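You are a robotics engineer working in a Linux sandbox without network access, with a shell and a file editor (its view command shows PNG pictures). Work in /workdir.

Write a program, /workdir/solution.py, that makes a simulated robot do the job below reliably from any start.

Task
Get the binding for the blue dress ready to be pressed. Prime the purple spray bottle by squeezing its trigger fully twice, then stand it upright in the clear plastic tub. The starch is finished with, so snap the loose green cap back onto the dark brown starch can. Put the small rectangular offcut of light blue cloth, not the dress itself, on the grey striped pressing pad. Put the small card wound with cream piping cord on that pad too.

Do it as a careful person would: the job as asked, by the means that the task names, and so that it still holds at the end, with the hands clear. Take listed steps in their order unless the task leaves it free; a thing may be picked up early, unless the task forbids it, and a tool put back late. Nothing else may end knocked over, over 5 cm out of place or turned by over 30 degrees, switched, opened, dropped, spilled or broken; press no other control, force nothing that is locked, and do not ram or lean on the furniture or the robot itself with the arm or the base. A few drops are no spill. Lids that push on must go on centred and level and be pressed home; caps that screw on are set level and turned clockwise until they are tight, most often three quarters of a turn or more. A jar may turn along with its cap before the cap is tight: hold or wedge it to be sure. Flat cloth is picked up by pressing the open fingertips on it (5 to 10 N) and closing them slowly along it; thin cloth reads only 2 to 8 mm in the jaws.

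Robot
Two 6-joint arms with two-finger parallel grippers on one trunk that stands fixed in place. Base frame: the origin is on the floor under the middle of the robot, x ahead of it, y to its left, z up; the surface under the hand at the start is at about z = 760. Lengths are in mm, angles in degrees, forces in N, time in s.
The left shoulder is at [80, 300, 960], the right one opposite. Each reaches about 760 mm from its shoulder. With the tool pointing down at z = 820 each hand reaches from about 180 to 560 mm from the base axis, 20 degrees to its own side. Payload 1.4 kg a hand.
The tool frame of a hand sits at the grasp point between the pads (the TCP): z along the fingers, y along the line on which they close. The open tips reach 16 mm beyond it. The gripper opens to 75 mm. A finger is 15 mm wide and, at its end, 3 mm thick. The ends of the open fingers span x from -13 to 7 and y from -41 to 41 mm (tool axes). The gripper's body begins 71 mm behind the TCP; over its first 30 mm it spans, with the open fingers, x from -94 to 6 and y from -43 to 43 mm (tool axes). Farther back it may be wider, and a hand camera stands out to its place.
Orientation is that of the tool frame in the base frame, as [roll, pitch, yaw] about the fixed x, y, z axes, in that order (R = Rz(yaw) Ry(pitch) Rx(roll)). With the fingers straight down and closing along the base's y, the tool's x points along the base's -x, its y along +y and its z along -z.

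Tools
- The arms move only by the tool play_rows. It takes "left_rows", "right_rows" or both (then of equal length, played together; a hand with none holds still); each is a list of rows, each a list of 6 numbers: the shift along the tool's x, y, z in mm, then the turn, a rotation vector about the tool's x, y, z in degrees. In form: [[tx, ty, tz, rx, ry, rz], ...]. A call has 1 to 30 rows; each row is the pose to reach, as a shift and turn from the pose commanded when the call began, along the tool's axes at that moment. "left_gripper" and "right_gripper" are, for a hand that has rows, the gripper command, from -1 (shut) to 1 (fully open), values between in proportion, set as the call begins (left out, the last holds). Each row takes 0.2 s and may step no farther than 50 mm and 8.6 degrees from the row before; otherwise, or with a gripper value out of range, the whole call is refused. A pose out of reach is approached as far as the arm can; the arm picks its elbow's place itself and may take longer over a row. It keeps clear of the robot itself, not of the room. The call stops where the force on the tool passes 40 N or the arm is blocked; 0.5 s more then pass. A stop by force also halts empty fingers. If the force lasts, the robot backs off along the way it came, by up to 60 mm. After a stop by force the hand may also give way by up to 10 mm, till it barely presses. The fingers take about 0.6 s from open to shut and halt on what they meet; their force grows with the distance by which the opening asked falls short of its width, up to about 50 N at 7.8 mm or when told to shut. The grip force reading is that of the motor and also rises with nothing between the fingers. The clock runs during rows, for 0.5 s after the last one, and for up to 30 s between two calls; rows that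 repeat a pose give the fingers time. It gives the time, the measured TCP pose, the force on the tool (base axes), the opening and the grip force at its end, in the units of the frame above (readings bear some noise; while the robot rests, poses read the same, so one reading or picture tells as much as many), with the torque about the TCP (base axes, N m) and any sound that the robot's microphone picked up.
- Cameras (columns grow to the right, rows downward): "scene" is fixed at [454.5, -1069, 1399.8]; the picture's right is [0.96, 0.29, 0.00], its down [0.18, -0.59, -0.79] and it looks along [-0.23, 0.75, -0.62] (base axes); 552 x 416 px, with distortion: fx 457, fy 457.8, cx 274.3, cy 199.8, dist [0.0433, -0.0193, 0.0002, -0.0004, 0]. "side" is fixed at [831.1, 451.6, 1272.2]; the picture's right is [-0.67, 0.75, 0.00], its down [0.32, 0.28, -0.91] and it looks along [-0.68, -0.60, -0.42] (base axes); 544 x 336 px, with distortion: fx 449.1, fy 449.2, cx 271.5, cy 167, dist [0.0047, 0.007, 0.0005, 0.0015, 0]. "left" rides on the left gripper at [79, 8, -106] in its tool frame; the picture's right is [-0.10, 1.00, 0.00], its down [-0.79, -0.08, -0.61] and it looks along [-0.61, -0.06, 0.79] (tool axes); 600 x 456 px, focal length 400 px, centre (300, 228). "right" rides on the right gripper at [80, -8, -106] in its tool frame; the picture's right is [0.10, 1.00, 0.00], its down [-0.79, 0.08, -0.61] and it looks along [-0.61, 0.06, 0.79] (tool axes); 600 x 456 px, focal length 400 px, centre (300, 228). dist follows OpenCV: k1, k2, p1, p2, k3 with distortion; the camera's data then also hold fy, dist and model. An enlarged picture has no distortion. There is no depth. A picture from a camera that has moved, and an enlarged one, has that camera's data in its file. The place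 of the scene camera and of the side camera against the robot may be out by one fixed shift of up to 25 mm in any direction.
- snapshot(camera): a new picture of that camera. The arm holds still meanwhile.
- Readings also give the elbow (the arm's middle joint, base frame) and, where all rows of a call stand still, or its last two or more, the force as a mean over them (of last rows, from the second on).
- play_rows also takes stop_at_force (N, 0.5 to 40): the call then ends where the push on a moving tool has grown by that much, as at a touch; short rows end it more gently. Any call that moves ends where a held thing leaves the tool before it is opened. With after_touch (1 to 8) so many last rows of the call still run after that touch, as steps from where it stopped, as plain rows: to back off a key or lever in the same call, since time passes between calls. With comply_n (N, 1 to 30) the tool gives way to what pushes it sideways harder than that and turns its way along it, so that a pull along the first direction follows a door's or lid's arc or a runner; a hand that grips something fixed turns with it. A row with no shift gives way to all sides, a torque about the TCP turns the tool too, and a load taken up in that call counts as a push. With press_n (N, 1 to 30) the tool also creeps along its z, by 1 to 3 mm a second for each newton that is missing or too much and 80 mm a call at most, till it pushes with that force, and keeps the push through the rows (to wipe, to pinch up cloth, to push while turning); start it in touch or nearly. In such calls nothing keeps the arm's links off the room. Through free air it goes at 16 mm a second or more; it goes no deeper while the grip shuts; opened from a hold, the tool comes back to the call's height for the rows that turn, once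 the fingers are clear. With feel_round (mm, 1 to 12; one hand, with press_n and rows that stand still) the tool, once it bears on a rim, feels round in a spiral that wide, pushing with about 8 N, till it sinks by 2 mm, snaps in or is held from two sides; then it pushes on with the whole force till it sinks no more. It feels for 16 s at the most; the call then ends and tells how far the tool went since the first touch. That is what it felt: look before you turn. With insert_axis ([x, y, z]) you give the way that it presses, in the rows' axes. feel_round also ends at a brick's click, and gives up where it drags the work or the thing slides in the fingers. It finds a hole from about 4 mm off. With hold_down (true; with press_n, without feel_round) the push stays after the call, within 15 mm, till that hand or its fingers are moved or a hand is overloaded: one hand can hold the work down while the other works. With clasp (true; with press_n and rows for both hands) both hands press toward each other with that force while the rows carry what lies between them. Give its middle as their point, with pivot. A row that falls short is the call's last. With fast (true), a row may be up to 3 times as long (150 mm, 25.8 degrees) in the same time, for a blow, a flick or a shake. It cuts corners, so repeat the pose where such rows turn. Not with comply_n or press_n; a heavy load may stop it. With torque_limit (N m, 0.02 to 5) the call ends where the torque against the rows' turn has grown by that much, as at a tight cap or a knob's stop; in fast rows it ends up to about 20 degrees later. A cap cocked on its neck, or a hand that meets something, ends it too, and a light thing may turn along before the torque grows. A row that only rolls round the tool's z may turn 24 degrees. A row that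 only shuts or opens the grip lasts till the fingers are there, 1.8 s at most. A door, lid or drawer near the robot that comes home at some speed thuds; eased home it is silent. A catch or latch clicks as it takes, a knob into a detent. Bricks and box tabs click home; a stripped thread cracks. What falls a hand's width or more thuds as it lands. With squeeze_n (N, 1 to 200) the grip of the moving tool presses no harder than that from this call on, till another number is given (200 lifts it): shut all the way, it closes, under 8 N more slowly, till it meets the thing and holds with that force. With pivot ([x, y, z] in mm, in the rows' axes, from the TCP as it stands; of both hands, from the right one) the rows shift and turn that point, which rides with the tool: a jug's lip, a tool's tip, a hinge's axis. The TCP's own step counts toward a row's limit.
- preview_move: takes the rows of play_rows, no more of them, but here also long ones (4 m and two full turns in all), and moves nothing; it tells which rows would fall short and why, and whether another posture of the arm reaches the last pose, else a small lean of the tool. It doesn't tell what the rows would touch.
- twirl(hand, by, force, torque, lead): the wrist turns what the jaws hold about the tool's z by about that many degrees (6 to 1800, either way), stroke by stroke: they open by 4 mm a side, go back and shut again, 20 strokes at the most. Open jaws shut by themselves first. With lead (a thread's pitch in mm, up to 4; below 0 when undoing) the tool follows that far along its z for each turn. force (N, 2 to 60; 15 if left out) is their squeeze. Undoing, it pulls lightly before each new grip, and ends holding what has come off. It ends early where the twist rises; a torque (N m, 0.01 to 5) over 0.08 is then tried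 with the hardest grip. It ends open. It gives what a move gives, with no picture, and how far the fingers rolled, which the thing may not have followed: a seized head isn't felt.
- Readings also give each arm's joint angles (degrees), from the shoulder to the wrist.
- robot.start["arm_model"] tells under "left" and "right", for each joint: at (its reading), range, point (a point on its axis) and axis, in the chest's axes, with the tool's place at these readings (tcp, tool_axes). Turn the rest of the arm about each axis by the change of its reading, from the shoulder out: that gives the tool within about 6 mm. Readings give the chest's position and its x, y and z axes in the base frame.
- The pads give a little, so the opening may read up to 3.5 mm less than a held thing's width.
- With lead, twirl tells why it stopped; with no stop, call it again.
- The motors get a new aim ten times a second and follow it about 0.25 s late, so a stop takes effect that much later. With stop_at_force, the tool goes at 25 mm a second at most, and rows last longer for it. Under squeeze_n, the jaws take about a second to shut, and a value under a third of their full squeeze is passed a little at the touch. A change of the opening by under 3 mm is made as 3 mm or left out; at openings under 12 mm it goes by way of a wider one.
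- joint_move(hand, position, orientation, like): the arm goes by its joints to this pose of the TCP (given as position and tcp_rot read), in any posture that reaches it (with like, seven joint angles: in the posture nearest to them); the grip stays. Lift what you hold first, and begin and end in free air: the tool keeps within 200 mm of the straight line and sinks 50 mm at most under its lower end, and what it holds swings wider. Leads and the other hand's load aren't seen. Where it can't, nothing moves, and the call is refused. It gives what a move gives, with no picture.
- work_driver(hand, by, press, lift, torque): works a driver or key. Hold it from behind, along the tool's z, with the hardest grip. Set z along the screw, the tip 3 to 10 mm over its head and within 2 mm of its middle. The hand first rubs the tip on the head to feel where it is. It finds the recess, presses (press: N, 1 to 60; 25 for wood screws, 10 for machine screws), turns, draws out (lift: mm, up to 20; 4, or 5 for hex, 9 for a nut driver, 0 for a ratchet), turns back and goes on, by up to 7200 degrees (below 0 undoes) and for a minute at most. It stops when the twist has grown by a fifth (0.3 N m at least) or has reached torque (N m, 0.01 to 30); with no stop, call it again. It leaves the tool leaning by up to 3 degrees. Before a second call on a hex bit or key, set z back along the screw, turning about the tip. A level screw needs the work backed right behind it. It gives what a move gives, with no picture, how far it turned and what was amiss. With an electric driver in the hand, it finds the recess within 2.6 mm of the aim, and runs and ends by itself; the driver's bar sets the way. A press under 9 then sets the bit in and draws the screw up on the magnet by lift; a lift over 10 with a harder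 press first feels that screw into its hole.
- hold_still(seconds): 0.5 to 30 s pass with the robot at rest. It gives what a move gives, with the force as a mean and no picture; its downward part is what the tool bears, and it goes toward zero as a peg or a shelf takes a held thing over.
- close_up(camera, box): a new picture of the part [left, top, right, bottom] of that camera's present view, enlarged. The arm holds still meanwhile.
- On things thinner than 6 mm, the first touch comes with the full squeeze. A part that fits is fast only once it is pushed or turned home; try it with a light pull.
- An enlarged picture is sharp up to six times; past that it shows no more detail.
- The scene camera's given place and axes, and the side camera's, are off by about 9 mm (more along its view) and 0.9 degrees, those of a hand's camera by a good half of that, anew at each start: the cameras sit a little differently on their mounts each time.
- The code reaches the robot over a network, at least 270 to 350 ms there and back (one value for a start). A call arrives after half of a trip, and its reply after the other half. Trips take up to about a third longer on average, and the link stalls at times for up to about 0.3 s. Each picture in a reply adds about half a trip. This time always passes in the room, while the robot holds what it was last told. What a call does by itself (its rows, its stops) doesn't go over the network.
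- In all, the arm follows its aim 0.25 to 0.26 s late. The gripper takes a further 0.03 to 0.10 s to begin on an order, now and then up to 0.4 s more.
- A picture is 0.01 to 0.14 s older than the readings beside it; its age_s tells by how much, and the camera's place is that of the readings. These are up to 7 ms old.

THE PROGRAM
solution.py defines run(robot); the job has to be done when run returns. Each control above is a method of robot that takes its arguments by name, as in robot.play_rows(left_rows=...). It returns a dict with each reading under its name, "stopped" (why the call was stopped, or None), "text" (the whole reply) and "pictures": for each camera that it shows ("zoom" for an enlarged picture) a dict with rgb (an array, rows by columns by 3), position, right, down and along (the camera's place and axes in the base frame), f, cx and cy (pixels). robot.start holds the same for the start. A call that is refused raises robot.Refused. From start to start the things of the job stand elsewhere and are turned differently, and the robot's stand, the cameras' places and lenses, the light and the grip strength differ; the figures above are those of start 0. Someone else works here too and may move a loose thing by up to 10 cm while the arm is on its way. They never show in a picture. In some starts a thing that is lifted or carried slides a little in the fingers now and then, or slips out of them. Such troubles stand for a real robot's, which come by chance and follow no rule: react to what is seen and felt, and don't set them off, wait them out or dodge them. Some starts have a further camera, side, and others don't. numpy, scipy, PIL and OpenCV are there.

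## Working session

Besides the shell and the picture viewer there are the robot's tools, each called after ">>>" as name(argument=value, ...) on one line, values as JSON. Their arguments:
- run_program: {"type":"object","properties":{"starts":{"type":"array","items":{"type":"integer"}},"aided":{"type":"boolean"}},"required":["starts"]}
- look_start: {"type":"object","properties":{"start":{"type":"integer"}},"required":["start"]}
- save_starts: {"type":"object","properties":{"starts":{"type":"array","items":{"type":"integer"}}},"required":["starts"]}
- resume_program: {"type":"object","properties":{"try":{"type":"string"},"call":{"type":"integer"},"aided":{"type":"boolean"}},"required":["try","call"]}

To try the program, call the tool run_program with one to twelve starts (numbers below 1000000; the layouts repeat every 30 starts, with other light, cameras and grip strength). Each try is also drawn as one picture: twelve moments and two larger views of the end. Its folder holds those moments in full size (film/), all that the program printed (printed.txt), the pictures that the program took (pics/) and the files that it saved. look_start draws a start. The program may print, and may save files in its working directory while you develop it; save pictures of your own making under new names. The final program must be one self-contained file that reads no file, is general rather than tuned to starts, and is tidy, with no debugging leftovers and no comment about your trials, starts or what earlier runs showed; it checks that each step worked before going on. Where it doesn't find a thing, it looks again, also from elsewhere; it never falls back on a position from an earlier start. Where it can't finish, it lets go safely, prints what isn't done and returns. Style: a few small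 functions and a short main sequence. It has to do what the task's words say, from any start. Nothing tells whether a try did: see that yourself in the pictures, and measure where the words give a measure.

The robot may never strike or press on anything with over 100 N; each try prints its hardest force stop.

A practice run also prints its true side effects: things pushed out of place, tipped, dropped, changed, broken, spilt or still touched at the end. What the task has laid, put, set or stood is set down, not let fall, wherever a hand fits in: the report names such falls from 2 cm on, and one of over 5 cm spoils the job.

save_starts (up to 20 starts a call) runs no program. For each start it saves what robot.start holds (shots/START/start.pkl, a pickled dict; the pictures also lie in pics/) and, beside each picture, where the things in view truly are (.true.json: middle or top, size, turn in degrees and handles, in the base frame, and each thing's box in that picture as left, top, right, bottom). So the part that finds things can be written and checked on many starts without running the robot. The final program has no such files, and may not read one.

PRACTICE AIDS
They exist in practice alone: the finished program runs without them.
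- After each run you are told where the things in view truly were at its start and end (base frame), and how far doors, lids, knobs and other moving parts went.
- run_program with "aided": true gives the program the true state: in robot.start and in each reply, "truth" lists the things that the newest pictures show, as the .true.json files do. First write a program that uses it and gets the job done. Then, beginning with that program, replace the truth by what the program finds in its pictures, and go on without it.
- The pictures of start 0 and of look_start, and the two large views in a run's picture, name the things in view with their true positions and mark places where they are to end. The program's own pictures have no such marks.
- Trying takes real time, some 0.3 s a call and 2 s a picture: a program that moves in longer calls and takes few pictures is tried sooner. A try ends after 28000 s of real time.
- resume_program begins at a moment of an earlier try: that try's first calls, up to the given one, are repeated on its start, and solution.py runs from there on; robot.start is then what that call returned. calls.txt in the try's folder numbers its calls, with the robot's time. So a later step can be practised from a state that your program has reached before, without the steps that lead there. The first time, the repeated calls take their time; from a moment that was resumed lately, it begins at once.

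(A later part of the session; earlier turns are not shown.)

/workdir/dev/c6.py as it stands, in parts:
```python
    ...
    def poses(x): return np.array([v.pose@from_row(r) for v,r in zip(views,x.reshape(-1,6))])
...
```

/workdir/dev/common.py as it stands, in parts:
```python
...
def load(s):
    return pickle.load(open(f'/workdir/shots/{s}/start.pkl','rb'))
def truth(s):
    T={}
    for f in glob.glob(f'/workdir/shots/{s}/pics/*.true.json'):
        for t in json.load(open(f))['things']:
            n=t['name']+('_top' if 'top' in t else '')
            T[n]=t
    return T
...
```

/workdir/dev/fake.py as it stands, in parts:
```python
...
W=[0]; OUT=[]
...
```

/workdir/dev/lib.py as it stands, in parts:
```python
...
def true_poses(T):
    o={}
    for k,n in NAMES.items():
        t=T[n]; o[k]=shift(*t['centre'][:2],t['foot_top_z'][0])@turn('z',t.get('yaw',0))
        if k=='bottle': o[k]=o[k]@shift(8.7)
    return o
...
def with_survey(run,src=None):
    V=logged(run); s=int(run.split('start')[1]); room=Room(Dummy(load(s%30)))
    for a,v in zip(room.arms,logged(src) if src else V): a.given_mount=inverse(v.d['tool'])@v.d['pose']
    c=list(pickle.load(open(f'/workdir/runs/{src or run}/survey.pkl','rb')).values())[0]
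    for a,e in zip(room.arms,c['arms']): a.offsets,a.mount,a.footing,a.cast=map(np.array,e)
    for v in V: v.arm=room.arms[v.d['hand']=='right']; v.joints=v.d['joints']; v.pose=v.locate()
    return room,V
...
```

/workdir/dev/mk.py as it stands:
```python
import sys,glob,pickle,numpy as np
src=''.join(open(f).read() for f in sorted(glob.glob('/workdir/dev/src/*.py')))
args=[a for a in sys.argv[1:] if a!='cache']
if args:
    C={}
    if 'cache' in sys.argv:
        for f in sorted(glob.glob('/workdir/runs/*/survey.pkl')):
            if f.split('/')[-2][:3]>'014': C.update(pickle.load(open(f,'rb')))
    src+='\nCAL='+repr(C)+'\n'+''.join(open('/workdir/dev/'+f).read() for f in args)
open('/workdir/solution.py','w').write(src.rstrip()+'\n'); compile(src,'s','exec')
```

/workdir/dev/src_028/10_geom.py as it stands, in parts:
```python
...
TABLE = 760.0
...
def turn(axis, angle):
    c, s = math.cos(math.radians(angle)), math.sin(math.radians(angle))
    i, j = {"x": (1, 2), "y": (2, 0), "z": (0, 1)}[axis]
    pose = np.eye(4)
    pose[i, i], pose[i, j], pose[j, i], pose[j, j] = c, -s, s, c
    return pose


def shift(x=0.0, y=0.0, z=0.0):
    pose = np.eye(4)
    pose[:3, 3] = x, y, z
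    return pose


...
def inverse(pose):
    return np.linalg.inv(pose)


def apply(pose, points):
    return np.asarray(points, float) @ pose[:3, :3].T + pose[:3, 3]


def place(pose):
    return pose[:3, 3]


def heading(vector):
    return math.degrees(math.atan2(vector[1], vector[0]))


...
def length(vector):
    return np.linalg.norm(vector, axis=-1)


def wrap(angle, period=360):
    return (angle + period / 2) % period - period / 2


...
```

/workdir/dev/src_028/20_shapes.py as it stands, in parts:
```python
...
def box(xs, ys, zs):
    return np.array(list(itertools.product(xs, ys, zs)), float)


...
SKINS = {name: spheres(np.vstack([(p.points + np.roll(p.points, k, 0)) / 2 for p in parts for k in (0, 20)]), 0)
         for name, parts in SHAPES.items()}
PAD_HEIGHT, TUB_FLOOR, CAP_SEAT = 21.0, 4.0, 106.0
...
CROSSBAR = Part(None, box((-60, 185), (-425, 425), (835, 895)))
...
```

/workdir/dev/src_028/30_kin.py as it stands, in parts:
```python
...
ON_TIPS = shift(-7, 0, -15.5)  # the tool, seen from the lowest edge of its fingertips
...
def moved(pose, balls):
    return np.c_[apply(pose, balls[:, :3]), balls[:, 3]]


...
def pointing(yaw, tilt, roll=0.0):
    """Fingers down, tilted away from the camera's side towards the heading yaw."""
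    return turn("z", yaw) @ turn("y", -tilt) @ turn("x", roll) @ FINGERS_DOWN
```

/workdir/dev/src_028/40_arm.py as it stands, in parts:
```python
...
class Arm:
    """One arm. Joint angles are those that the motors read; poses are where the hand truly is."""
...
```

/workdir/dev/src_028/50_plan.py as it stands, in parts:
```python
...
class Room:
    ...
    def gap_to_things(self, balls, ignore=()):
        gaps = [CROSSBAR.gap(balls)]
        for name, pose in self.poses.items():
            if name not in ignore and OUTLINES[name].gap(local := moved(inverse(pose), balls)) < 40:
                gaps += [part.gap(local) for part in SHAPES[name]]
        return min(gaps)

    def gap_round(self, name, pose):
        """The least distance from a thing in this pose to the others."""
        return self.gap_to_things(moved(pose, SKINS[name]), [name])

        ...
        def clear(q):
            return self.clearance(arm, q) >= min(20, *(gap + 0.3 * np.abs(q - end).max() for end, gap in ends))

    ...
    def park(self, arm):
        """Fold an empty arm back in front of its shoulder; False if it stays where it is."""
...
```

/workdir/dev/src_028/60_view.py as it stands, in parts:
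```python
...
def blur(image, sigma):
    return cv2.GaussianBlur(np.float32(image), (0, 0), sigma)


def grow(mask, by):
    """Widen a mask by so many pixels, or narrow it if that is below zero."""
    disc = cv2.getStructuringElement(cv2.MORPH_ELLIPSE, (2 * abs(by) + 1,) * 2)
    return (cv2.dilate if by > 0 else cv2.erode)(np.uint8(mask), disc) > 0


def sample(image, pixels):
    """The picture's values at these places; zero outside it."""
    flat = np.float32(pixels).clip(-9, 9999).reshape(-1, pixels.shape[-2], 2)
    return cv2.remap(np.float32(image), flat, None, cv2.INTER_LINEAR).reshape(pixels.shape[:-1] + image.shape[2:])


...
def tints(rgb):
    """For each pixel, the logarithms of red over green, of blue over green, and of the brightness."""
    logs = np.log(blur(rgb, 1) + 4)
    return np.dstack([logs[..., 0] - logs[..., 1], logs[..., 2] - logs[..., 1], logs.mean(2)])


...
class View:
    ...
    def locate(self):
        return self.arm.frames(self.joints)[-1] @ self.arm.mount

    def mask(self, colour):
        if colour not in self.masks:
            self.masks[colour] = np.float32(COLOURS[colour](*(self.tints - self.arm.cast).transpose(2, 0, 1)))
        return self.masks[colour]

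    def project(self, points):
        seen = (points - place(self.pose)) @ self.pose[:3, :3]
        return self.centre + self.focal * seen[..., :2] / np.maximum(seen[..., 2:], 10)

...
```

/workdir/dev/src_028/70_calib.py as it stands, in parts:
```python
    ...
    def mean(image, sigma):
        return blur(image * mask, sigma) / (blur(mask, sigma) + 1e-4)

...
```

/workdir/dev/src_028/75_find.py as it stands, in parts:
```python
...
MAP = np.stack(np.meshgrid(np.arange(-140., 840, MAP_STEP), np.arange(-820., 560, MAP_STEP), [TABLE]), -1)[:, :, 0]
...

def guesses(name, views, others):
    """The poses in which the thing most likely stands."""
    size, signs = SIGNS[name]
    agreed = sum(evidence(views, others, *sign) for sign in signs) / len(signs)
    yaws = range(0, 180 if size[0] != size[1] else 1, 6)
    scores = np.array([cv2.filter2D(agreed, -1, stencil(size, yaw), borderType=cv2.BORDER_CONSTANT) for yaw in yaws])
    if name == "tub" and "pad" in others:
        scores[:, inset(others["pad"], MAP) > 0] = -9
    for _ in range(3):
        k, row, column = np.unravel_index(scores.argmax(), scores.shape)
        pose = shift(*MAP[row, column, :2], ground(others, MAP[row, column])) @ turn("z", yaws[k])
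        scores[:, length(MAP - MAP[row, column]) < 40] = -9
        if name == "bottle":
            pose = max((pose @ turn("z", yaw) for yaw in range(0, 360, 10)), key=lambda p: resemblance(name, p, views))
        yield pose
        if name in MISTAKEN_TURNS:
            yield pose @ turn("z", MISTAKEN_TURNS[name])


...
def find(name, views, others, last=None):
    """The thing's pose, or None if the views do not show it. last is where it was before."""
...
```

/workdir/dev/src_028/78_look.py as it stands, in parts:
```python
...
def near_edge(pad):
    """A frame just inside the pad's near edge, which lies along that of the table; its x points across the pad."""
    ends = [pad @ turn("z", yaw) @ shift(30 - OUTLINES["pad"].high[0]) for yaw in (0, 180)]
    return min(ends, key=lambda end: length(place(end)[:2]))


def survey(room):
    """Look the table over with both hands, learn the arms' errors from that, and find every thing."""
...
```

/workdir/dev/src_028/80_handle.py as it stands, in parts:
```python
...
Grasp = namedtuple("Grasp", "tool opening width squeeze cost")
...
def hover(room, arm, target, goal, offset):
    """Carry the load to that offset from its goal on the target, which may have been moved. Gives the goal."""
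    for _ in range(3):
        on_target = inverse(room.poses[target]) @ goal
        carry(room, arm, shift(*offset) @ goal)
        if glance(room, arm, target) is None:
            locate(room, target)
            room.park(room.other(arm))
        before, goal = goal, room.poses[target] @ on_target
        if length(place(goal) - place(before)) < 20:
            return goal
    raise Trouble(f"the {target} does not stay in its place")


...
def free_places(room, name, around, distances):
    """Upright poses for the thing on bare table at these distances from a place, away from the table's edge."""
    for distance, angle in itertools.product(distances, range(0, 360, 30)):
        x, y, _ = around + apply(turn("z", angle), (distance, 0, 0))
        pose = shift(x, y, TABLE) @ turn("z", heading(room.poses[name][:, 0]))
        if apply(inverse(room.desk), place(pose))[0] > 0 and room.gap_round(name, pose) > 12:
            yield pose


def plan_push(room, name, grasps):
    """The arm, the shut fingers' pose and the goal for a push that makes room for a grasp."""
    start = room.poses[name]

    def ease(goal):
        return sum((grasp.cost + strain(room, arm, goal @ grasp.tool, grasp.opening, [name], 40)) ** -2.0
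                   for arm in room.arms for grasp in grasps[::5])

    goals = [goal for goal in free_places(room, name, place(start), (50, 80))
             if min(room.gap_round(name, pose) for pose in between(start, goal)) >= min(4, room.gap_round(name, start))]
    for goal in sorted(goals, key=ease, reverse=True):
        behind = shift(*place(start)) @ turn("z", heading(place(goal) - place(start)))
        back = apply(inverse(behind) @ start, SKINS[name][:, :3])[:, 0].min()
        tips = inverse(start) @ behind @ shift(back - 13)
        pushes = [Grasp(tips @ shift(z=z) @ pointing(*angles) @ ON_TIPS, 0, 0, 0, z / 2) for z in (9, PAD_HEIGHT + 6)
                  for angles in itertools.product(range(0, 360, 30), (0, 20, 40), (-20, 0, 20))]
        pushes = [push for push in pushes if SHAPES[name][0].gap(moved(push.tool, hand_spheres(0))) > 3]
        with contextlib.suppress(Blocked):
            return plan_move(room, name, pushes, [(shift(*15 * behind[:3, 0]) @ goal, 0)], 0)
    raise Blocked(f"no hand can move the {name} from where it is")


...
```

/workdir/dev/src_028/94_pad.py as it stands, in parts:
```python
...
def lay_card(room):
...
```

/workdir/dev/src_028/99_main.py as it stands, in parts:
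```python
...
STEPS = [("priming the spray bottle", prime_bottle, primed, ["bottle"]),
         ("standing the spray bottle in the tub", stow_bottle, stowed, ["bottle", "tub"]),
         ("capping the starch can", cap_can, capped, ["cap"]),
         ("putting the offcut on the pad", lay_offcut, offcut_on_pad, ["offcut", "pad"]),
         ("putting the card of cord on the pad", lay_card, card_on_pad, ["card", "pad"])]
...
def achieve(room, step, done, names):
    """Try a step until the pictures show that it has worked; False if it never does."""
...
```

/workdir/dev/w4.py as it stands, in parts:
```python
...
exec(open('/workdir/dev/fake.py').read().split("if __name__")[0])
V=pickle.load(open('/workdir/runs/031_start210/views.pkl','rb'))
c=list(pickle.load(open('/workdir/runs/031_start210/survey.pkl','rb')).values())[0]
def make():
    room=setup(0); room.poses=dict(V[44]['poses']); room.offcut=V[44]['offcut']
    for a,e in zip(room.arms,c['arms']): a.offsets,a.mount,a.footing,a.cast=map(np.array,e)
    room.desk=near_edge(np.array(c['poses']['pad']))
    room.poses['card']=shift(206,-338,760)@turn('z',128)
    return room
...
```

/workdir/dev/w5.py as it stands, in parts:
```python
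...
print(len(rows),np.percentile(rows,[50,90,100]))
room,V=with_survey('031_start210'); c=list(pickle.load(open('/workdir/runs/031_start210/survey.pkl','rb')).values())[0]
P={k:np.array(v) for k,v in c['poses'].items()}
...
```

View /workdir/view/s5.png

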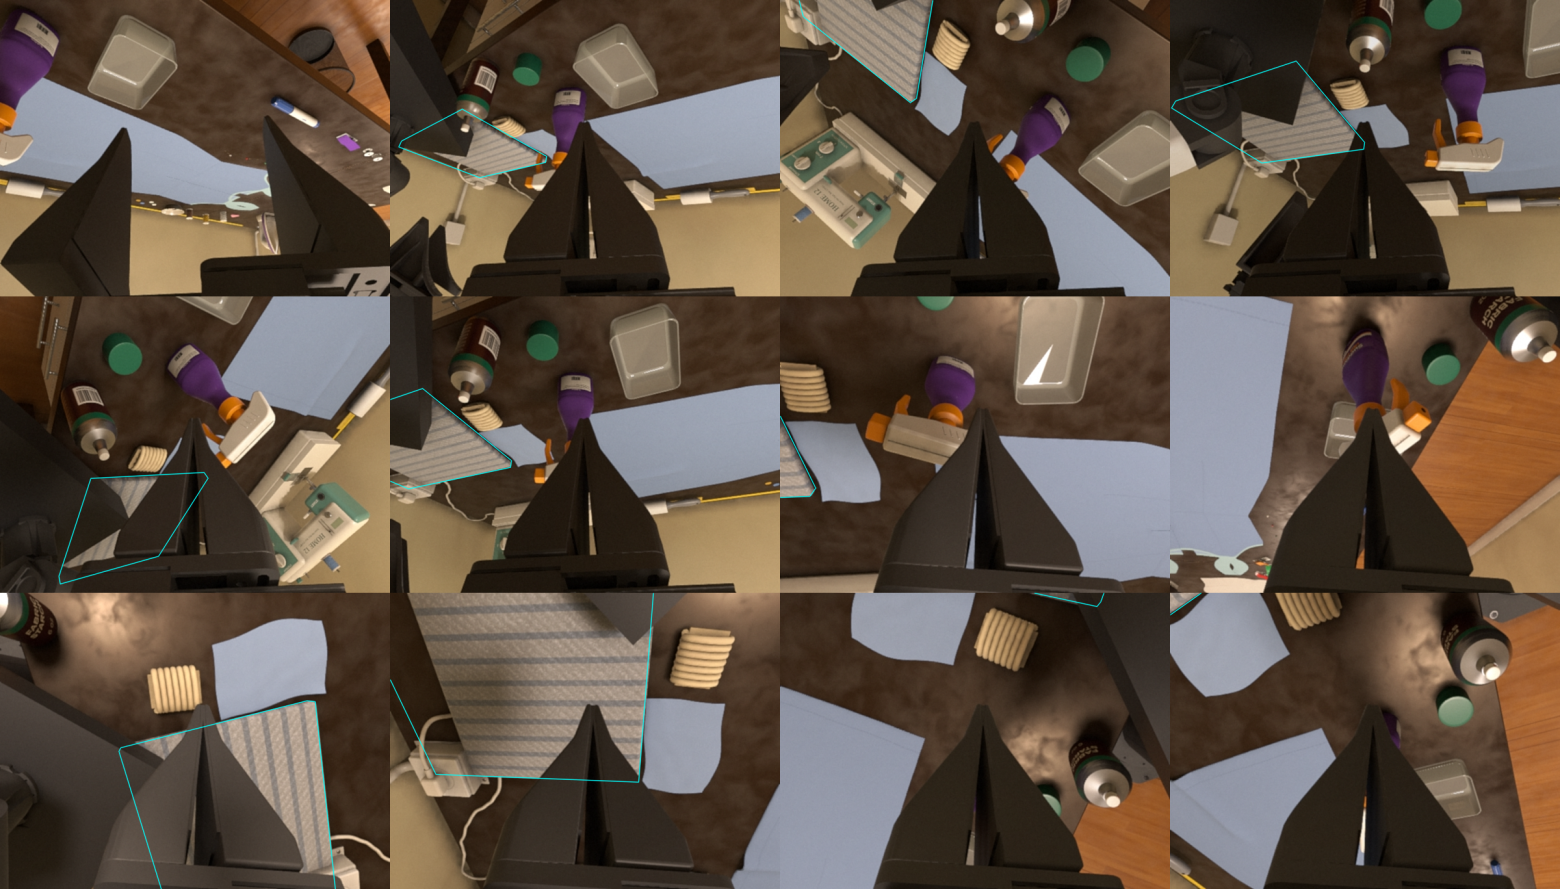

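```bash
cd /workdir/dev; cat src/60_view.py; cat > w6.py <<'E'
import re
exec(open('/workdir/dev/lib.py').read())
np.set_printoptions(precision=2)
def stripes(pad,views):
    grid=apply(pad,np.stack(np.meshgrid(np.arange(-120,121,2),np.arange(-120,121,2),[PAD_HEIGHT]),-1)[:,:,0])
    e=np.zeros(2)
    for v in views:
        px=v.project(grid); seen=sample(grow((v.mask('pale')>.5)&v.free,-4),px)>.99
        g=blur(sample(np.log(v.rgb.mean(2)+8),px),1)
        e+=np.abs(np.array(np.gradient(g))*grow(seen,-3)).sum((1,2))
    return e[1]/e[0],e[1]
for f in sorted(glob.glob('/workdir/runs/*/survey.pkl')):
    run=f.split('/')[-2]
    if run[:3]<'017': continue
    try: room,V=with_survey(run)
    except Exception as e: print(run,'x'); continue
    s=int(run.split('start')[1]); c=list(pickle.load(open(f,'rb')).values())[0]; P={k:np.array(v) for k,v in c['poses'].items()}
    print(run,s%30,np.array(stripes(P['pad'],V[:14])),end=' | ',flush=True)
E
timeout 550 python w6.py
```

```text
# ---------------------------------------------------------------- pictures

def camera_pose(picture):
    pose = shift(*picture["position"])
    pose[:3, :3] = Rotation.from_matrix(np.c_[picture["right"], picture["down"], picture["along"]]).as_matrix()
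    return pose


def blur(image, sigma):
    return cv2.GaussianBlur(np.float32(image), (0, 0), sigma)


def grow(mask, by):
    """Widen a mask by so many pixels, or narrow it if that is below zero."""
    disc = cv2.getStructuringElement(cv2.MORPH_ELLIPSE, (2 * abs(by) + 1,) * 2)
    return (cv2.dilate if by > 0 else cv2.erode)(np.uint8(mask), disc) > 0


def sample(image, pixels):
    """The picture's values at these places; zero outside it."""
    flat = np.float32(pixels).clip(-9, 9999).reshape(-1, pixels.shape[-2], 2)
    return cv2.remap(np.float32(image), flat, None, cv2.INTER_LINEAR).reshape(pixels.shape[:-1] + image.shape[2:])


def ramp(values, none, full):
    return np.clip((values - none) / (full - none), 0, 1)


def tints(rgb):
    """For each pixel, the logarithms of red over green, of blue over green, and of the brightness."""
    logs = np.log(blur(rgb, 1) + 4)
    return np.dstack([logs[..., 0] - logs[..., 1], logs[..., 2] - logs[..., 1], logs.mean(2)])


def balance(views):
    """The tint of the light blue cloth, by which a camera's colour cast is known."""
    pixels = np.vstack([view.tints[view.free][::7] for view in views])
    pixels = pixels[(pixels[:, 2] > 4.4) & (np.abs(pixels[:, 0] + pixels[:, 1]) < 0.35)]
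    blueness = pixels[:, 1] - pixels[:, 0]
    return np.median(pixels[blueness > np.percentile(blueness, 96) - 0.06], axis=0)


# How well a tint (red, blue, light), taken against that of the cloth, fits each colour.
COLOURS = {
    "purple": lambda r, b, light: ramp(r, 0.25, 0.4) * ramp(b, -0.1, 0.1),
    "orange": lambda r, b, light: ramp(r, 0.3, 0.4) * ramp(r + b, -0.25, -0.4) * ramp(light, -2, -1.6),
    "green": lambda r, b, light: ramp(r, 0.06, -0.06) * ramp(r + b, -0.15, -0.25),
    "brown": lambda r, b, light: ramp(r + b, 0.05, 0.25) * ramp(b, -0.1, -0.22),
    "white": lambda r, b, light: (ramp(r, 0.34, 0.26) * ramp(r + b, -0.45, -0.35) * ramp(light, -1.0, -0.6)
                                  * np.maximum(ramp(r - b, 0.12, 0.2), ramp(light, 0.2, 0.27))),
    "bright": lambda r, b, light: 2 * light.clip(-1.2, 0.4),
    "blue": lambda r, b, light: ramp(r - b, 0.2, 0.13) * ramp(np.abs(r + b), 0.25, 0.15) * ramp(light, -1.7, -1.3),
    "pale": lambda r, b, light: ramp(np.abs(r - b - 0.36), 0.2, 0.14) * ramp(r, 0, 0.06) * ramp(light, -1.5, -1.1),
    "cream": lambda r, b, light: (ramp(r - b, 0.46, 0.54) * ramp(r + b, -0.09, -0.14)
                                  * ramp(np.abs(r - 0.25), 0.2, 0.14)
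                                  * ramp(light - 3 * np.minimum(r + b + 0.2, 0), -1.2, -0.8)),
    "table": lambda r, b, light: (r > 0.22) & (b < -0.27) & (r - b < 1.15) & (r + b < 0.1) & (light < -0.55),
}


class View:
    """A picture from a hand's camera."""

    def __init__(self, room, arm, picture=None):
        picture = picture or room.robot.snapshot(camera=arm.name)["pictures"][arm.name]
        self.arm, self.joints, self.rgb = arm, arm.joints, picture["rgb"]
        self.focal, self.centre = picture["f"], np.array([picture["cx"], picture["cy"]]) - 0.5
        self.pose, self.tints, self.masks = self.locate(), tints(self.rgb), {}
        hand = hand_spheres(arm.opening)[:-len(CAMERA_SPHERES)] + (0, 0, 0, 3.5)
        other = room.other(arm)
        rest = np.vstack([*other.body(other.joints, other.opening), CROSSBAR_SPHERES]) + (0, 0, 0, 10)
        self.free = ~self.covered_by(np.vstack([moved(arm.tool, hand), rest]))

    def locate(self):
        return self.arm.frames(self.joints)[-1] @ self.arm.mount

    def mask(self, colour):
        if colour not in self.masks:
            self.masks[colour] = np.float32(COLOURS[colour](*(self.tints - self.arm.cast).transpose(2, 0, 1)))
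        return self.masks[colour]

    def project(self, points):
        seen = (points - place(self.pose)) @ self.pose[:3, :3]
        return self.centre + self.focal * seen[..., :2] / np.maximum(seen[..., 2:], 10)

    def on_level(self, pixels, z):
        """Where the lines of sight through these pixels meet the height z."""
        rays = np.c_[(pixels - self.centre) / self.focal, np.ones(len(pixels))] @ self.pose[:3, :3].T
        return place(self.pose) + rays * (z - self.pose[2, 3]) / rays[:, 2:]

    def silhouette(self, name, pose):
        mask = np.zeros(self.rgb.shape[:2], np.uint8)
        for part in SHAPES[name]:
            cv2.fillConvexPoly(mask, cv2.convexHull(np.int32(self.project(apply(pose, part.points)))), 1)
        return mask > 0

    def hide(self, name, pose):
        self.free &= ~grow(self.silhouette(name, pose), 3)

    def covered_by(self, balls):
        mask = np.zeros(self.rgb.shape[:2], np.uint8)
        depths = apply(inverse(self.pose), balls[:, :3])[:, 2]
        for pixel, depth, radius in zip(self.project(balls[:, :3]), depths, balls[:, 3]):
            if depth > radius:
                cv2.circle(mask, np.int32(pixel).tolist(), int(self.focal * radius / depth), 1, -1)
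        return mask > 0


017_start101 11 [   2.53 2110.53] | 017_start103 13 [   3.   1870.96] | 017_start104 14 [   2.77 1743.33] | 017_start106 16 [   3.12 1771.1 ] | 017_start107 17 [   3.07 1713.25] | 017_start109 19 [   3.31 1365.31] | 017_start110 20 [   2.76 2252.29] | 017_start111 21 [   3.25 1380.01] | 017_start112 22 [   2.86 1737.67] | 017_start90 0 [  2.62 637.33] | 017_start98 8 [   2.76 1244.79] | 019_start113 23 [  0.38 426.65] | 019_start114 24 [   2.69 1717.42] | 019_start115 25 [   2.72 1325.09] | 019_start116 26 [   3.1  2133.73] | 019_start117 27 [   3.   1656.72] | 019_start118 28 [   2.67 1809.14] | 019_start119 29 [   2.67 1397.16] | 019_start121 1 [   3.06 1625.11] | 019_start122 2 [   3.03 2017.52] | 019_start127 7 [   2.93 1334.08] | 019_start135 15 [   2.77 1666.63] | 019_start138 18 [   3.28 1687.4 ] | 021_start140 20 [   3.21 1794.64] | 021_start141 21 [   2.8  1386.86] | 021_start142 22 [   3.03 1567.49] | 021_start143 23 [   2.65 1395.95] | 021_start144 24 [   2.86 1729.86] | 021_start145 25 [   2.71 1213.41] | 021_start146 26 [   3. 2052.] | 021_start147 27 [   2.77 2026.91] | 021_start148 28 [   3.11 1699.28] | 021_start149 29 [   2.5  1397.34] | 021_start150 0 [  2.74 448.51] | 021_start151 1 [   2.4  1626.95] | 024_start147 27 [   2.79 2030.23] | 024_start152 2 [   3.17 1843.75] | 024_start153 3 [   2.62 1331.71] | 024_start154 4 [   2.83 1196.55] | 024_start155 5 [   2.67 1469.19] | 024_start156 6 [   2.83 1646.27] | 024_start157 7 [   2.77 1421.92] | 024_start158 8 [   2.74 1258.41] | 024_start159 9 [   2.79 1887.16] | 024_start160 10 [   2.81 1567.87] | 024_start161 11 [   2.67 2074.31] | 024_start162 12 [   2.7  1346.98] | 026_start152 2 [   3.13 1800.8 ] | 026_start163 13 [   2.69 1907.44] | 026_start164 14 [   2.88 1732.01] | 026_start165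 15 [   3.24 1845.6 ] | 026_start166 16 [   2.51 1715.49] | 026_start167 17 [   2.63 1873.53] | 026_start168 18 [   2.85 1557.39] | 026_start169 19 [   2.79 1449.04] | 026_start170 20 [   2.61 2098.71] | 026_start171 21 [   2.76 1390.54] | 026_start172 22 [   3.03 1696.36] | 026_start173 23 [   2.81 1176.56] | 027_start174 24 [   2.91 1695.3 ] | 027_start175 25 [   2.64 1414.1 ] | 027_start176 26 [   3.01 2178.52] | 027_start177 27 [   2.73 2278.08] | 027_start178 28 [   2.76 1911.29] | 027_start179 29 [   2.87 1279.61] | 027_start180 0 [  2.51 471.51] | 027_start181 1 [   3.01 1504.3 ] | 027_start182 2 [   2.87 1789.25] | 027_start183 3 [   2.8  1506.34] | 027_start184 4 [   2.67 1205.5 ] | 027_start185 5 [   3.31 1471.24] | 031_start210 0 [  0.34 218.31] | 
```

```bash
cd /workdir/dev; python - <<'E'
p='src/75_find.py'; s=open(p).read()
s=s.replace('''def guesses(name, views, others):''','''def across_stripes(point, views):
    """The heading across the pad's stripes around this point, which is along its length."""
    span = np.arange(-120, 121, 2)
    grid, total = point + box(span, span, [PAD_HEIGHT]).reshape(len(span), -1, 3), 0
    for view in views:
        pixels = view.project(grid)
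        seen = grow(sample(grow((view.mask("pale") > 0.5) & view.free, -4), pixels) > 0.99, -3)
        slope_x, slope_y = np.gradient(blur(sample(view.tints[..., 2], pixels), 1))
        total += ((slope_x + 1j * slope_y)[seen] ** 2).sum()
    return np.angle(total, deg=True) / 2


def guesses(name, views, others):''')
s=s.replace('''    if name == "tub" and "pad" in others:
''','''    if name == "pad":
        lengthwise = across_stripes(MAP.reshape(-1, 3)[scores.max(0).argmax()], views)
        scores[np.abs(wrap(np.array(yaws) - lengthwise, 180)) > 30] = -9
    if name == "tub" and "pad" in others:
''')
open(p,'w').write(s)
E
cat > w7.py <<'E'
import re,sys
part=int(sys.argv[1])
exec(open('/workdir/dev/lib.py').read())
np.set_printoptions(precision=0)
for f in sorted(glob.glob('/workdir/runs/*/survey.pkl'))[part::2]:
    run=f.split('/')[-2]
    if run[:3]<'017': continue
    room,V=with_survey(run)
    s=int(run.split('start')[1]); c=list(pickle.load(open(f,'rb')).values())[0]; P={k:np.array(v) for k,v in c['poses'].items()}; T=true_poses(truth(s%30))
    off=np.mean([place(P[k])-place(T[k]) for k in ('cap','can','card')],0)
    pad=find('pad',V[:14],{k:v for k,v in P.items() if k not in('pad','tub')})
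    def err(p): return 'None' if p is None else f"{length(place(p)-place(T['pad'])-off):.0f}/{wrap(heading(p[:,0])-heading(T['pad'][:,0]),180):.0f}"
    o=[err(pad),f"s{wrap(across_stripes(place(T['pad']),V[:14])-heading(T['pad'][:,0]),180):.0f}"]
    for k,n in re.findall(r'v(\d+) spot pad (\d+) ',open(f'/workdir/runs/{run}/log.txt').read())[1:3]:
        k,n=int(k),int(n); W=V[k-n+1:k+1]
        o.append(err(find('pad',W,{a:b for a,b in W[-1].d['poses'].items() if a!='pad'},pad)))
    print(s,*o,end=' | ',flush=True)
E
(timeout 550 python w7.py 0 > w7a.txt &) ; timeout 550 python w7.py 1 > w7b.txt; sleep 15; cat w7a.txt w7b.txt
```

```text
101 3/-0 s-2 4/-1 3/-1 | 104 3/-0 s0 1/-0 2/-0 | 107 4/1 s2 3/0 3/1 | 110 4/1 s-1 1/-0 2/-0 | 112 2/-0 s-2 0/-0 1/0 | 98 5/-1 s-2 6/-1 4/-1 | 114 4/-0 s-3 3/-1 4/-1 | 116 4/1 s1 2/1 2/2 | 118 3/-0 s-3 2/-0 1/-0 | 121 2/0 s1 2/0 1/0 | 127 4/1 s1 4/1 5/1 | 138 3/-0 s3 2/-1 3/-1 | 141 3/0 s1 1/-0 1/0 | 143 1/1 s0 3/1 3/1 | 145 5/1 s-0 3/0 4/1 | 147 5/-1 s-1 5/-1 7/-1 | 149 4/0 s-2 3/-0 5/-0 | 151 3/0 s-3 2/-0 1/0 | 152 3/1 s-1 2/-0 4/-0 | 154 3/0 s-1 2/-0 1/-0 | 156 2/-0 s-0 3/-1 4/-0 | 158 5/-1 s-2 5/-1 4/-1 | 160 2/-0 s-1 2/-0 2/-0 | 162 2/-0 s-2 3/-0 2/0 | 163 3/0 s-2 1/-0 2/-1 | 165 2/-0 s-1 3/-0 2/-0 | 167 4/1 s-1 3/1 3/1 | 169 1/0 s7 1/0 2/0 | 171 3/-0 s-1 2/-0 1/0 | 173 3/0 s-1 2/0 3/0 | 175 5/1 s-0 3/1 4/1 | 177 4/-1 s-2 7/-1 9/-1 | 179 6/0 s-2 3/-0 3/-0 | 181 2/0 s-2 0/-0 0/0 | 183 6/0 s-1 2/-0 2/-0 | 185 2/-0 s1 2/-0 2/0 | 103 4/-0 s0 2/0 2/-0 | 106 5/-1 s1 5/-1 3/-1 | 109 1/0 s0 2/0 2/1 | 111 2/0 s1 0/-0 1/0 | 90 13/-0 s8 8/0 None | 113 3/0 s1 0/1 3/1 | 115 3/1 s-0 3/0 3/1 | 117 3/-0 s-2 4/-1 6/-1 | 119 5/-0 s-2 5/-0 4/-0 | 122 4/1 s-1 0/-0 0/0 | 135 3/-0 s-1 2/-0 3/-0 | 140 3/0 s-0 1/-0 0/-0 | 142 2/-0 s-2 1/-0 1/-0 | 144 4/-0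 s-2 4/-1 3/-1 | 146 3/0 s1 2/0 1/0 | 148 2/-0 s-1 0/-0 3/-0 | 150 9/-0 s-3 6/0 8/-0 | 147 4/-1 s-1 6/-1 6/-1 | 153 4/-0 s-2 2/-0 2/-0 | 155 2/0 s-1 1/0 1/0 | 157 3/1 s-1 4/1 5/1 | 159 3/0 s-1 3/-1 2/-0 | 161 4/-0 s-2 5/-1 3/-1 | 152 3/0 s-1 1/-0 1/-0 | 164 3/-0 s-1 2/-0 3/-0 | 166 5/-1 s-3 5/-1 4/-1 | 168 2/-0 s-1 3/-1 2/-0 | 170 3/0 s-1 1/-0 0/-0 | 172 3/-0 s-1 1/-0 2/0 | 174 3/-0 s-2 3/-1 4/-0 | 176 3/1 s2 3/0 2/0 | 178 2/0 s-2 0/-0 1/-0 | 180 11/-0 s-4 7/0 7/-1 | 182 3/1 s-1 0/0 1/-0 | 184 4/-0 s-1 2/-0 1/-0 | 210 11/-0 s7 3/-0 5/-1 | 
```

```bash
cd /workdir/dev; cat > w8.py <<'E'
import sys
args=sys.argv[1:]
exec(open('/workdir/dev/w4.py').read().split("\nif __name__=='__main__':")[0])
for rep in eval(args[0]):
    rng=np.random.default_rng(rep); room=make(); P=room.poses; room.desk=near_edge(P['pad']); OUT.clear(); t=time.time()
    room.offcut=room.offcut-room.offcut.mean(0)+apply(near_edge(P['pad']),(180,10,21))
    while rep:
        c_=shift(*apply(turn('z',rng.uniform(0,360)),(rng.uniform(30,100),0,0)))@V[44]['poses']['card']@turn('z',rng.uniform(-20,20))
        if room.gap_to_things(moved(c_,SKINS['card']),['card'])>2 and apply(inverse(room.desk),place(c_))[0]>-20: P['card']=c_; break
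    d=f"{place(P['card'])[:2]} {heading(P['card'][:,0]):.0f}"
    try: lay_card(room)
    except Trouble as e: OUT.append(f"!!{e}")
    print(rep,d,*OUT,f'{time.time()-t:.0f}s',flush=True)
E
(timeout 550 python w8.py "range(20)" > w8a.txt &) ; timeout 550 python w8.py "range(20,40)" > w8b.txt; sleep 20; cat w8a.txt w8b.txt
```

```text
0 [ 206. -338.] 128 carR20/g40/f41 !!no hand can move the card from where it is 7s
1 [ 284. -418.] 125 carR10/g33/f51 h37 3s
2 [ 231. -351.] 140 carR30/g23/f40 h182 7s
3 [ 275. -378.] 140 carR20/g30/f43 h53 6s
4 [ 296. -425.] 147 carR10/g36/f48 h37 3s
5 [ 227. -369.] 123 carR20/g18/f47 h38 6s
6 [ 165. -332.] 133 !!no hand can move the card from where it is 4s
7 [ 242. -351.] 143 carR20/g27/f46 h127 8s
8 [ 188. -314.] 120 !!no hand can move the card from where it is 4s
9 [ 269. -438.] 132 carR10/g13/f50 h38 2s
10 [ 277. -414.] 141 carR20/g30/f40 h38 2s
11 [ 279. -355.] 132 carR10/g32/f47 h38 5s
12 [ 234. -306.] 115 carR30/g22/f44 h150 6s
13 [ 294. -469.] 140 carR0/g11/f57 h38 2s
14 [ 261. -450.] 136 carR28/g-0/f30 carR0/g40/f53 h38 4s
15 [ 302. -382.] 113 carR0/g40/f44 h45 3s
16 [ 192. -342.] 108 !!no hand can move the card from where it is 6s
17 [ 258. -436.] 130 carR20/g9/f42 h38 3s
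18 [ 170. -354.] 119 !!no hand can move the card from where it is 4s
19 [ 283. -383.] 136 carR10/g32/f51 h38 2s
20 [ 223. -341.] 112 carR0/g10/f28 carR30/g23/f43 h149 13s
21 [ 297. -362.] 147 carR10/g36/f51 h38 4s
22 [ 205. -369.] 111 carR20/g0/f32 !!no hand can move the card from where it is 6s
23 [ 292. -352.] 142 carR10/g36/f51 h38 6s
24 [ 206. -351.] 131 carR20/g1/f36 !!no hand can move the card from where it is 7s
25 [ 251. -376.] 116 carR20/g18/f48 h38 6s
26 [ 264. -343.] 121 carR20/g30/f48 h38 4s
27 [ 192. -317.] 139 !!no hand can move the card from where it is 7s
28 [ 289. -476.] 138 carR20/g9/f36 carR0/g40/f48 h37 5s
29 [ 297. -382.] 128 carR10/g36/f52 h38 4s
30 [ 240. -342.] 111 carR30/g22/f41 h38 8s
31 [ 263. -422.] 134 carR20/g19/f41 h53 3s
32 [ 272. -343.] 123 carR10/g32/f42 h78 5s
33 [ 233. -331.] 122 carR20/g21/f45 h38 8s
34 [ 326. -400.] 117 carR0/g40/f52 h40 3s
35 [ 202. -349.] 145 carR30/g22/f40 h38 30s
36 [ 259. -349.] 143 carR20/g30/f46 h38 4s
37 [ 269. -406.] 115 carR10/g28/f48 h38 4s
38 [ 268. -458.] 125 carR0/g6/f35 carR0/g40/f53 h38 3s
39 [ 210. -336.] 139 carR30/g23/f40 h37 25s
```

```bash
cd /workdir/dev; python - <<'E'
p='src/80_handle.py'; s=open(p).read()
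old='''        pushes = [Grasp(tips @ shift(z=z) @ pointing(*angles) @ ON_TIPS, 0, 0, 0, z / 2) for z in (9, PAD_HEIGHT + 6)
                  for angles in itertools.product(range(0, 360, 30), (0, 20, 40), (-20, 0, 20))]
'''
new='''        ways = itertools.product((9, PAD_HEIGHT + 6), range(0, 360, 30), (-20, 0, 20, 40), range(-40, 41, 20))
        pushes = [Grasp(tips @ shift(z=z) @ pointing(yaw, tilt, roll) @ ON_TIPS, 0, 0, 0, z / 2 + (roll / 20) ** 2)
                  for z, yaw, tilt, roll in ways]
'''
assert old in s
open(p,'w').write(s.replace(old,new))
s=open('w8.py').read()
s=s.replace('''    try: lay_card(room)
    except Trouble as e: OUT.append(f"!!{e}")
''','''    for _ in range(3):
        try: lay_card(room); break
        except Trouble as e: OUT.append(f"!!{place(P['card'])[:2]}")
''')
open('w8.py','w').write(s)
E
(timeout 550 python w8.py "[0,6,8,14,16,18]" > w8a.txt &) ; timeout 550 python w8.py "[20,22,24,27,28,38]" > w8b.txt; sleep 30; cat w8a.txt w8b.txt
```

```text
0 [ 206. -338.] 128 carR44/g9/f32 carR20/g30/f50 h38 14s
6 [ 165. -332.] 133 !![ 165. -332.] !![ 165. -332.] !![ 165. -332.] 25s
8 [ 188. -314.] 120 carR28/g-10/f37 !![ 188. -379.] carR28/g8/f37 !![ 188. -314.] carR28/g13/f37 !![ 188. -379.] 32s
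14 [ 261. -450.] 136 carR28/g9/f30 carR0/g40/f53 h38 5s
16 [ 192. -342.] 108 carR44/g-11/f32 !![ 225. -286.] carR28/g7/f35 carR20/g30/f50 h38 16s
20 [ 223. -341.] 112 carR28/g9/f39 carR0/g40/f45 h51 8s
22 [ 205. -369.] 111 carR44/g-12/f32 carR20/g30/f47 h133 14s
24 [ 206. -351.] 131 carR44/g-11/f32 carR20/g30/f48 h38 12s
27 [ 192. -317.] 139 carR20/g29/f45 !![ 127. -317.] !![ 127. -317.] !![ 127. -317.] 25s
28 [ 289. -476.] 138 carR20/g7/f33 carR0/g40/f48 h37 5s
38 [ 268. -458.] 125 carR0/g6/f35 carR0/g40/f53 h38 5s
```

```bash
cd /workdir/dev; python - <<'E'
p='src/80_handle.py'; s=open(p).read()
old='''    """Upright poses for the thing on bare table at these distances from a place, away from the table's edge."""
'''
new='''    """Upright poses for the thing on bare table at these distances from a place, clear of the edge and the crossbar."""
'''
assert old in s; s=s.replace(old,new)
old='''        if apply(inverse(room.desk), place(pose))[0] > 0 and room.gap_round(name, pose) > 12:
'''
new='''        if x > CROSSBAR.high[0] and apply(inverse(room.desk), place(pose))[0] > 0 and room.gap_round(name, pose) > 12:
'''
assert old in s; s=s.replace(old,new)
open(p,'w').write(s)
s=open('w8.py').read().replace("OUT.clear();","OUT.clear(); W[0]=0;"); open('w8.py','w').write(s)
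s=open('mc.py').read().replace("OUT.clear();","OUT.clear(); W[0]=0;"); open('mc.py','w').write(s)
E
awk 'length>120' src/*.py
(timeout 550 python w8.py "[0,8,14,16,18]" > w8a.txt &) ; timeout 550 python w8.py "[20,22,24,27,28,38]" > w8b.txt; sleep 30; cat w8a.txt w8b.txt; cat x_t.py | head -40
```

```text
0 [ 206. -338.] 128 carR44/g9/f32 carR20/g30/f50 h38 16s
8 [ 188. -314.] 120 carR28/g13/f37 !![ 188. -379.] carR28/g8/f37 !![ 188. -314.] carR28/g13/f37 !![ 188. -379.] 33s
14 [ 261. -450.] 136 carR28/g9/f30 carR0/g40/f53 h38 4s
16 [ 192. -342.] 108 carR44/g8/f32 !![ 225. -286.] carR28/g7/f35 carR20/g30/f50 h38 18s
18 [ 170. -354.] 119 !![ 170. -354.] !![ 170. -354.] !![ 170. -354.] 17s
18 [ 170. -354.] 119 carR44/g-3/f32 !![ 170. -289.] !![ 170. -289.] !![ 170. -289.] 27s
20 [ 223. -341.] 112 carR28/g9/f39 carR0/g40/f45 h51 11s
22 [ 205. -369.] 111 carR44/g8/f32 carR20/g30/f47 h133 11s
24 [ 206. -351.] 131 carR44/g9/f32 carR20/g30/f48 h38 9s
27 [ 192. -317.] 139 carR20/g13/f34 !![ 192. -382.] carR28/g9/f38 !![ 192. -317.] carR20/g13/f34 !![ 192. -382.] 33s
28 [ 289. -476.] 138 carR20/g7/f33 carR0/g40/f48 h37 5s
38 [ 268. -458.] 125 carR0/g9/f35 carR0/g40/f53 h38 4s
def trial(room):
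    for h in (26,23,20,17):
        gs=[Grasp(shift(0,0,h)@pointing(yaw,tilt)@ON_TIPS,75,60,8,abs(tilt-10)/5) for yaw in (0,180) for tilt in range(0,51,10)]
        try:
            arm,g,_=reach_for(room,'card',lambda:plan_move(room,'card',gs,[(room.poses['card'],0)],0))
            say('h',h,'tip',place(arm.tool@inverse(ON_TIPS))[2]-LAST['fit'][0][2,3]); arm.set_grip(0,8); say('tip',place(arm.tool@inverse(ON_TIPS))[2]-LAST['fit'][0][2,3]); arm.slide(shift(z=10)@arm.tool,30); say('up',arm.opening); View(room,arm); arm.slide(shift(z=-10)@arm.tool,30); let_go(room,arm)
        except Trouble as e: say('T',e)
```

```bash
cd /workdir/dev; python - <<'E'
import pickle,numpy as np
V=pickle.load(open('/workdir/runs/031_start210/views.pkl','rb'))
c=list(pickle.load(open('/workdir/runs/031_start210/survey.pkl','rb')).values())[0]
st=dict(arms=c['arms'],poses={k:p.round(6).tolist() for k,p in V[44]['poses'].items()},offcut=V[44]['offcut'].tolist())
open('x_res.py','w').write('ST='+repr(st)+'''
_init=Arm.__init__
def _i(self,robot,name):
    s=robot.start
    s.setdefault('arm_model',{}).setdefault(name,{'at':s[name+'_joint angles']})
    s.setdefault('pictures',{}).setdefault(name,dict(position=[0,0,0],right=[1,0,0],down=[0,1,0],along=[0,0,1]))
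    _init(self,robot,name)
Arm.__init__=_i
def survey(room):
    c=ST
    for a,e in zip(room.arms,c['arms']): a.offsets,a.mount,a.footing,a.cast=map(np.array,e)
    room.poses={k:np.array(p) for k,p in c['poses'].items()}; room.offcut=np.array(c['offcut']); room.floor=TABLE; room.desk=near_edge(room.poses['pad'])
def trial(room):
    locate(room,'card')
    print(achieve(room,*STEPS[-1][1:]))
    for arm in room.arms: room.park(arm)
''')
E
python mk.py x_dbg.py x_res.py
```

```text
(no output)
```

>>> resume_program(try="030_start210", call=150)

```text
start 210: the program ran to its end; ended at 436 s after 45 calls; force stops 0; side effects: none; picture: runs/032_start210/film.png
truly, at the start (base frame, mm): small spray bottle middle [378.0, -247.0, 861.0], turned 22.0 degrees; small spray bottle trigger middle [350.0, -258.0, 918.0], turned to -0.0 degrees (shut 0.0, open 20.0); notions tub top [453.0, -127.0, 764.0], turned -49.0 degrees; starch can middle [223.0, -211.0, 823.0], turned 21.0 degrees; blue offcut middle [355.0, -501.0, 761.0], its own corners [[251.0, -482.0, 761.0], [372.0, -596.0, 767.0], [451.0, -527.0, 760.0], [330.0, -411.0, 760.0]], 100% lying open; pressing pad top [122.0, -560.0, 781.0], turned -45.0 degrees; card of piping cord middle [250.0, -399.0, 775.0], turned 129.0 degrees; spray button middle [223.0, -211.0, 891.0], slid to -0.0 (shut 0.0, open 2.0); starch can cap middle [304.0, -177.0, 777.0], turned -135.0 degrees; notions tub middle [453.0, -127.0, 785.0], turned -45.0 degrees; pressing pad middle [122.0, -560.0, 772.0], turned -45.0 degrees
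truly, at the end (base frame, mm): small spray bottle middle [438.0, -127.0, 865.0], turned -15.0 degrees; small spray bottle trigger middle [409.0, -119.0, 921.0], turned to -0.0 degrees (shut 0.0, open 20.0); notions tub top [453.0, -127.0, 763.0], turned -49.0 degrees; starch can middle [223.0, -211.0, 823.0], turned 21.0 degrees; blue offcut middle [118.0, -617.0, 785.0], its own corners [[131.0, -705.0, 785.0], [153.0, -652.0, 783.0], [70.0, -585.0, 783.0], [50.0, -637.0, 784.0]], 69% lying open; pressing pad top [122.0, -560.0, 781.0], turned -45.0 degrees; card of piping cord middle [43.0, -534.0, 797.0], turned 146.0 degrees; starch can cap middle [223.0, -211.0, 884.0], turned -101.0 degrees; pressing pad middle [122.0, -560.0, 772.0], turned -45.0 degrees; notions tub middle [453.0, -127.0, 785.0], turned -45.0 degrees
truly, parts that move: small spray bottle trigger turns from 0 (shut) to 20 (open) degrees: -0 at the start, -0 to 20 on the way, -0 at the end; spray button slides from 0 (shut) to 2 (open) mm: -0 at the start, -0 to -0 on the way, -0 at the end; top desk pedestal drawer slides from 0 (shut) to 455 (open) mm: 0 at the start, 0 to 0 on the way, 0 at the end; needle slides from 0 (shut) to 29 (open) mm: 2.7 at the start, 2.7 to 2.7 on the way, 2.7 at the end
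True
```

```bash
cd /workdir; cat runs/032_start210/log.txt; cd dev; python mk.py; cp -r src src_033; cp ../solution.py solution_033.py; python unused.py 2>&1 | tail; diff solution_028.py ../solution.py
```

```text
345 v1 spot card 2 True 0.53 [ 203.5 -339.2  760. ] y128 l0.0
345 TROUBLE in plan_move no hand can move the card from where it is
345 TROUBLE in plan_move no hand can move the card from where it is
345 TROUBLE in plan_move no hand can move the card from where it is
345 plan card right tilt 44 [-19.  35.  36. -35.  19.  41.] [ 285.8 -291.7  760. ] y128 l0.0
357 v2 glance right card True [ 207.8 -338.8  758.2] y128 l0.0 0.68
362 v3 glance right card True [ 206.5 -339.6  754.9] y127 l0.1 0.71
380 v5 spot card 2 True 0.67 [ 251.6 -301.3  760. ] y145 l0.0
380 plan card right tilt 20 [-12.  28.  36. -50.  -7.  22.] [  28.3 -535.9  781. ] y145 l0.0
390 v6 glance right card True [ 253.  -302.8  755. ] y146 l0.0 0.7
394 v7 glance right card True [ 253.8 -302.5  755.3] y146 l0.1 0.74
399   grip 59.6 12.8
409 v8 hold card 59.6 [ 2.5 -0.  24.1] [  29.2 -536.1  796. ] y145 l0.2 0.74
411 v9 hold card 59.6 [ 2.5 -0.  24.1] [  28.9 -535.7  794.9] y145 l0.1 0.74
413 v9 hold card 59.6 [ 2.5 -0.  24.1] [  28.5 -535.7  779.1] y146 l0.2 
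431 v11 spot card 2 True 0.72 [  28.7 -533.2  781. ] y145 l0.0
431 v11 spot pad 2 True 0.52 [ 108.  -560.2  760. ] y134 l0.0
431 ## lay_card True
436 end; cpu 16
long outline 27
long carrying_route 36
def run
846a847,858
> def across_stripes(point, views):
>     """The heading across the pad's stripes around this point, which is along its length."""
>     span = np.arange(-120, 121, 2)
>     grid, total = point + box(span, span, [PAD_HEIGHT]).reshape(len(span), -1, 3), 0
>     for view in views:
>         pixels = view.project(grid)
>         seen = grow(sample(grow((view.mask("pale") > 0.5) & view.free, -4), pixels) > 0.99, -3)
>         slope_x, slope_y = np.gradient(blur(sample(view.tints[..., 2], pixels), 1))
>         total += ((slope_x + 1j * slope_y)[seen] ** 2).sum()
>     return np.angle(total, deg=True) / 2
> 
> 
852a865,867
>     if name == "pad":
>         lengthwise = across_stripes(MAP.reshape(-1, 3)[scores.max(0).argmax()], views)
>         scores[np.abs(wrap(np.array(yaws) - lengthwise, 180)) > 30] = -9
1267c1282
<     """Upright poses for the thing on bare table at these distances from a place, away from the table's edge."""
---
>     """Upright poses for the thing on bare table at these distances from a place, clear of the edge and the crossbar."""
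1271c1286
<         if apply(inverse(room.desk), place(pose))[0] > 0 and room.gap_round(name, pose) > 12:
---
>         if x > CROSSBAR.high[0] and apply(inverse(room.desk), place(pose))[0] > 0 and room.gap_round(name, pose) > 12:
1289,1290c1304,1306
<         pushes = [Grasp(tips @ shift(z=z) @ pointing(*angles) @ ON_TIPS, 0, 0, 0, z / 2) for z in (9, PAD_HEIGHT + 6)
<                   for angles in itertools.product(range(0, 360, 30), (0, 20, 40), (-20, 0, 20))]
---
>         ways = itertools.product((9, PAD_HEIGHT + 6), range(0, 360, 30), (-20, 0, 20, 40), range(-40, 41, 20))
>         pushes = [Grasp(tips @ shift(z=z) @ pointing(yaw, tilt, roll) @ ON_TIPS, 0, 0, 0, z / 2 + (roll / 20) ** 2)
>                   for z, yaw, tilt, roll in ways]
```

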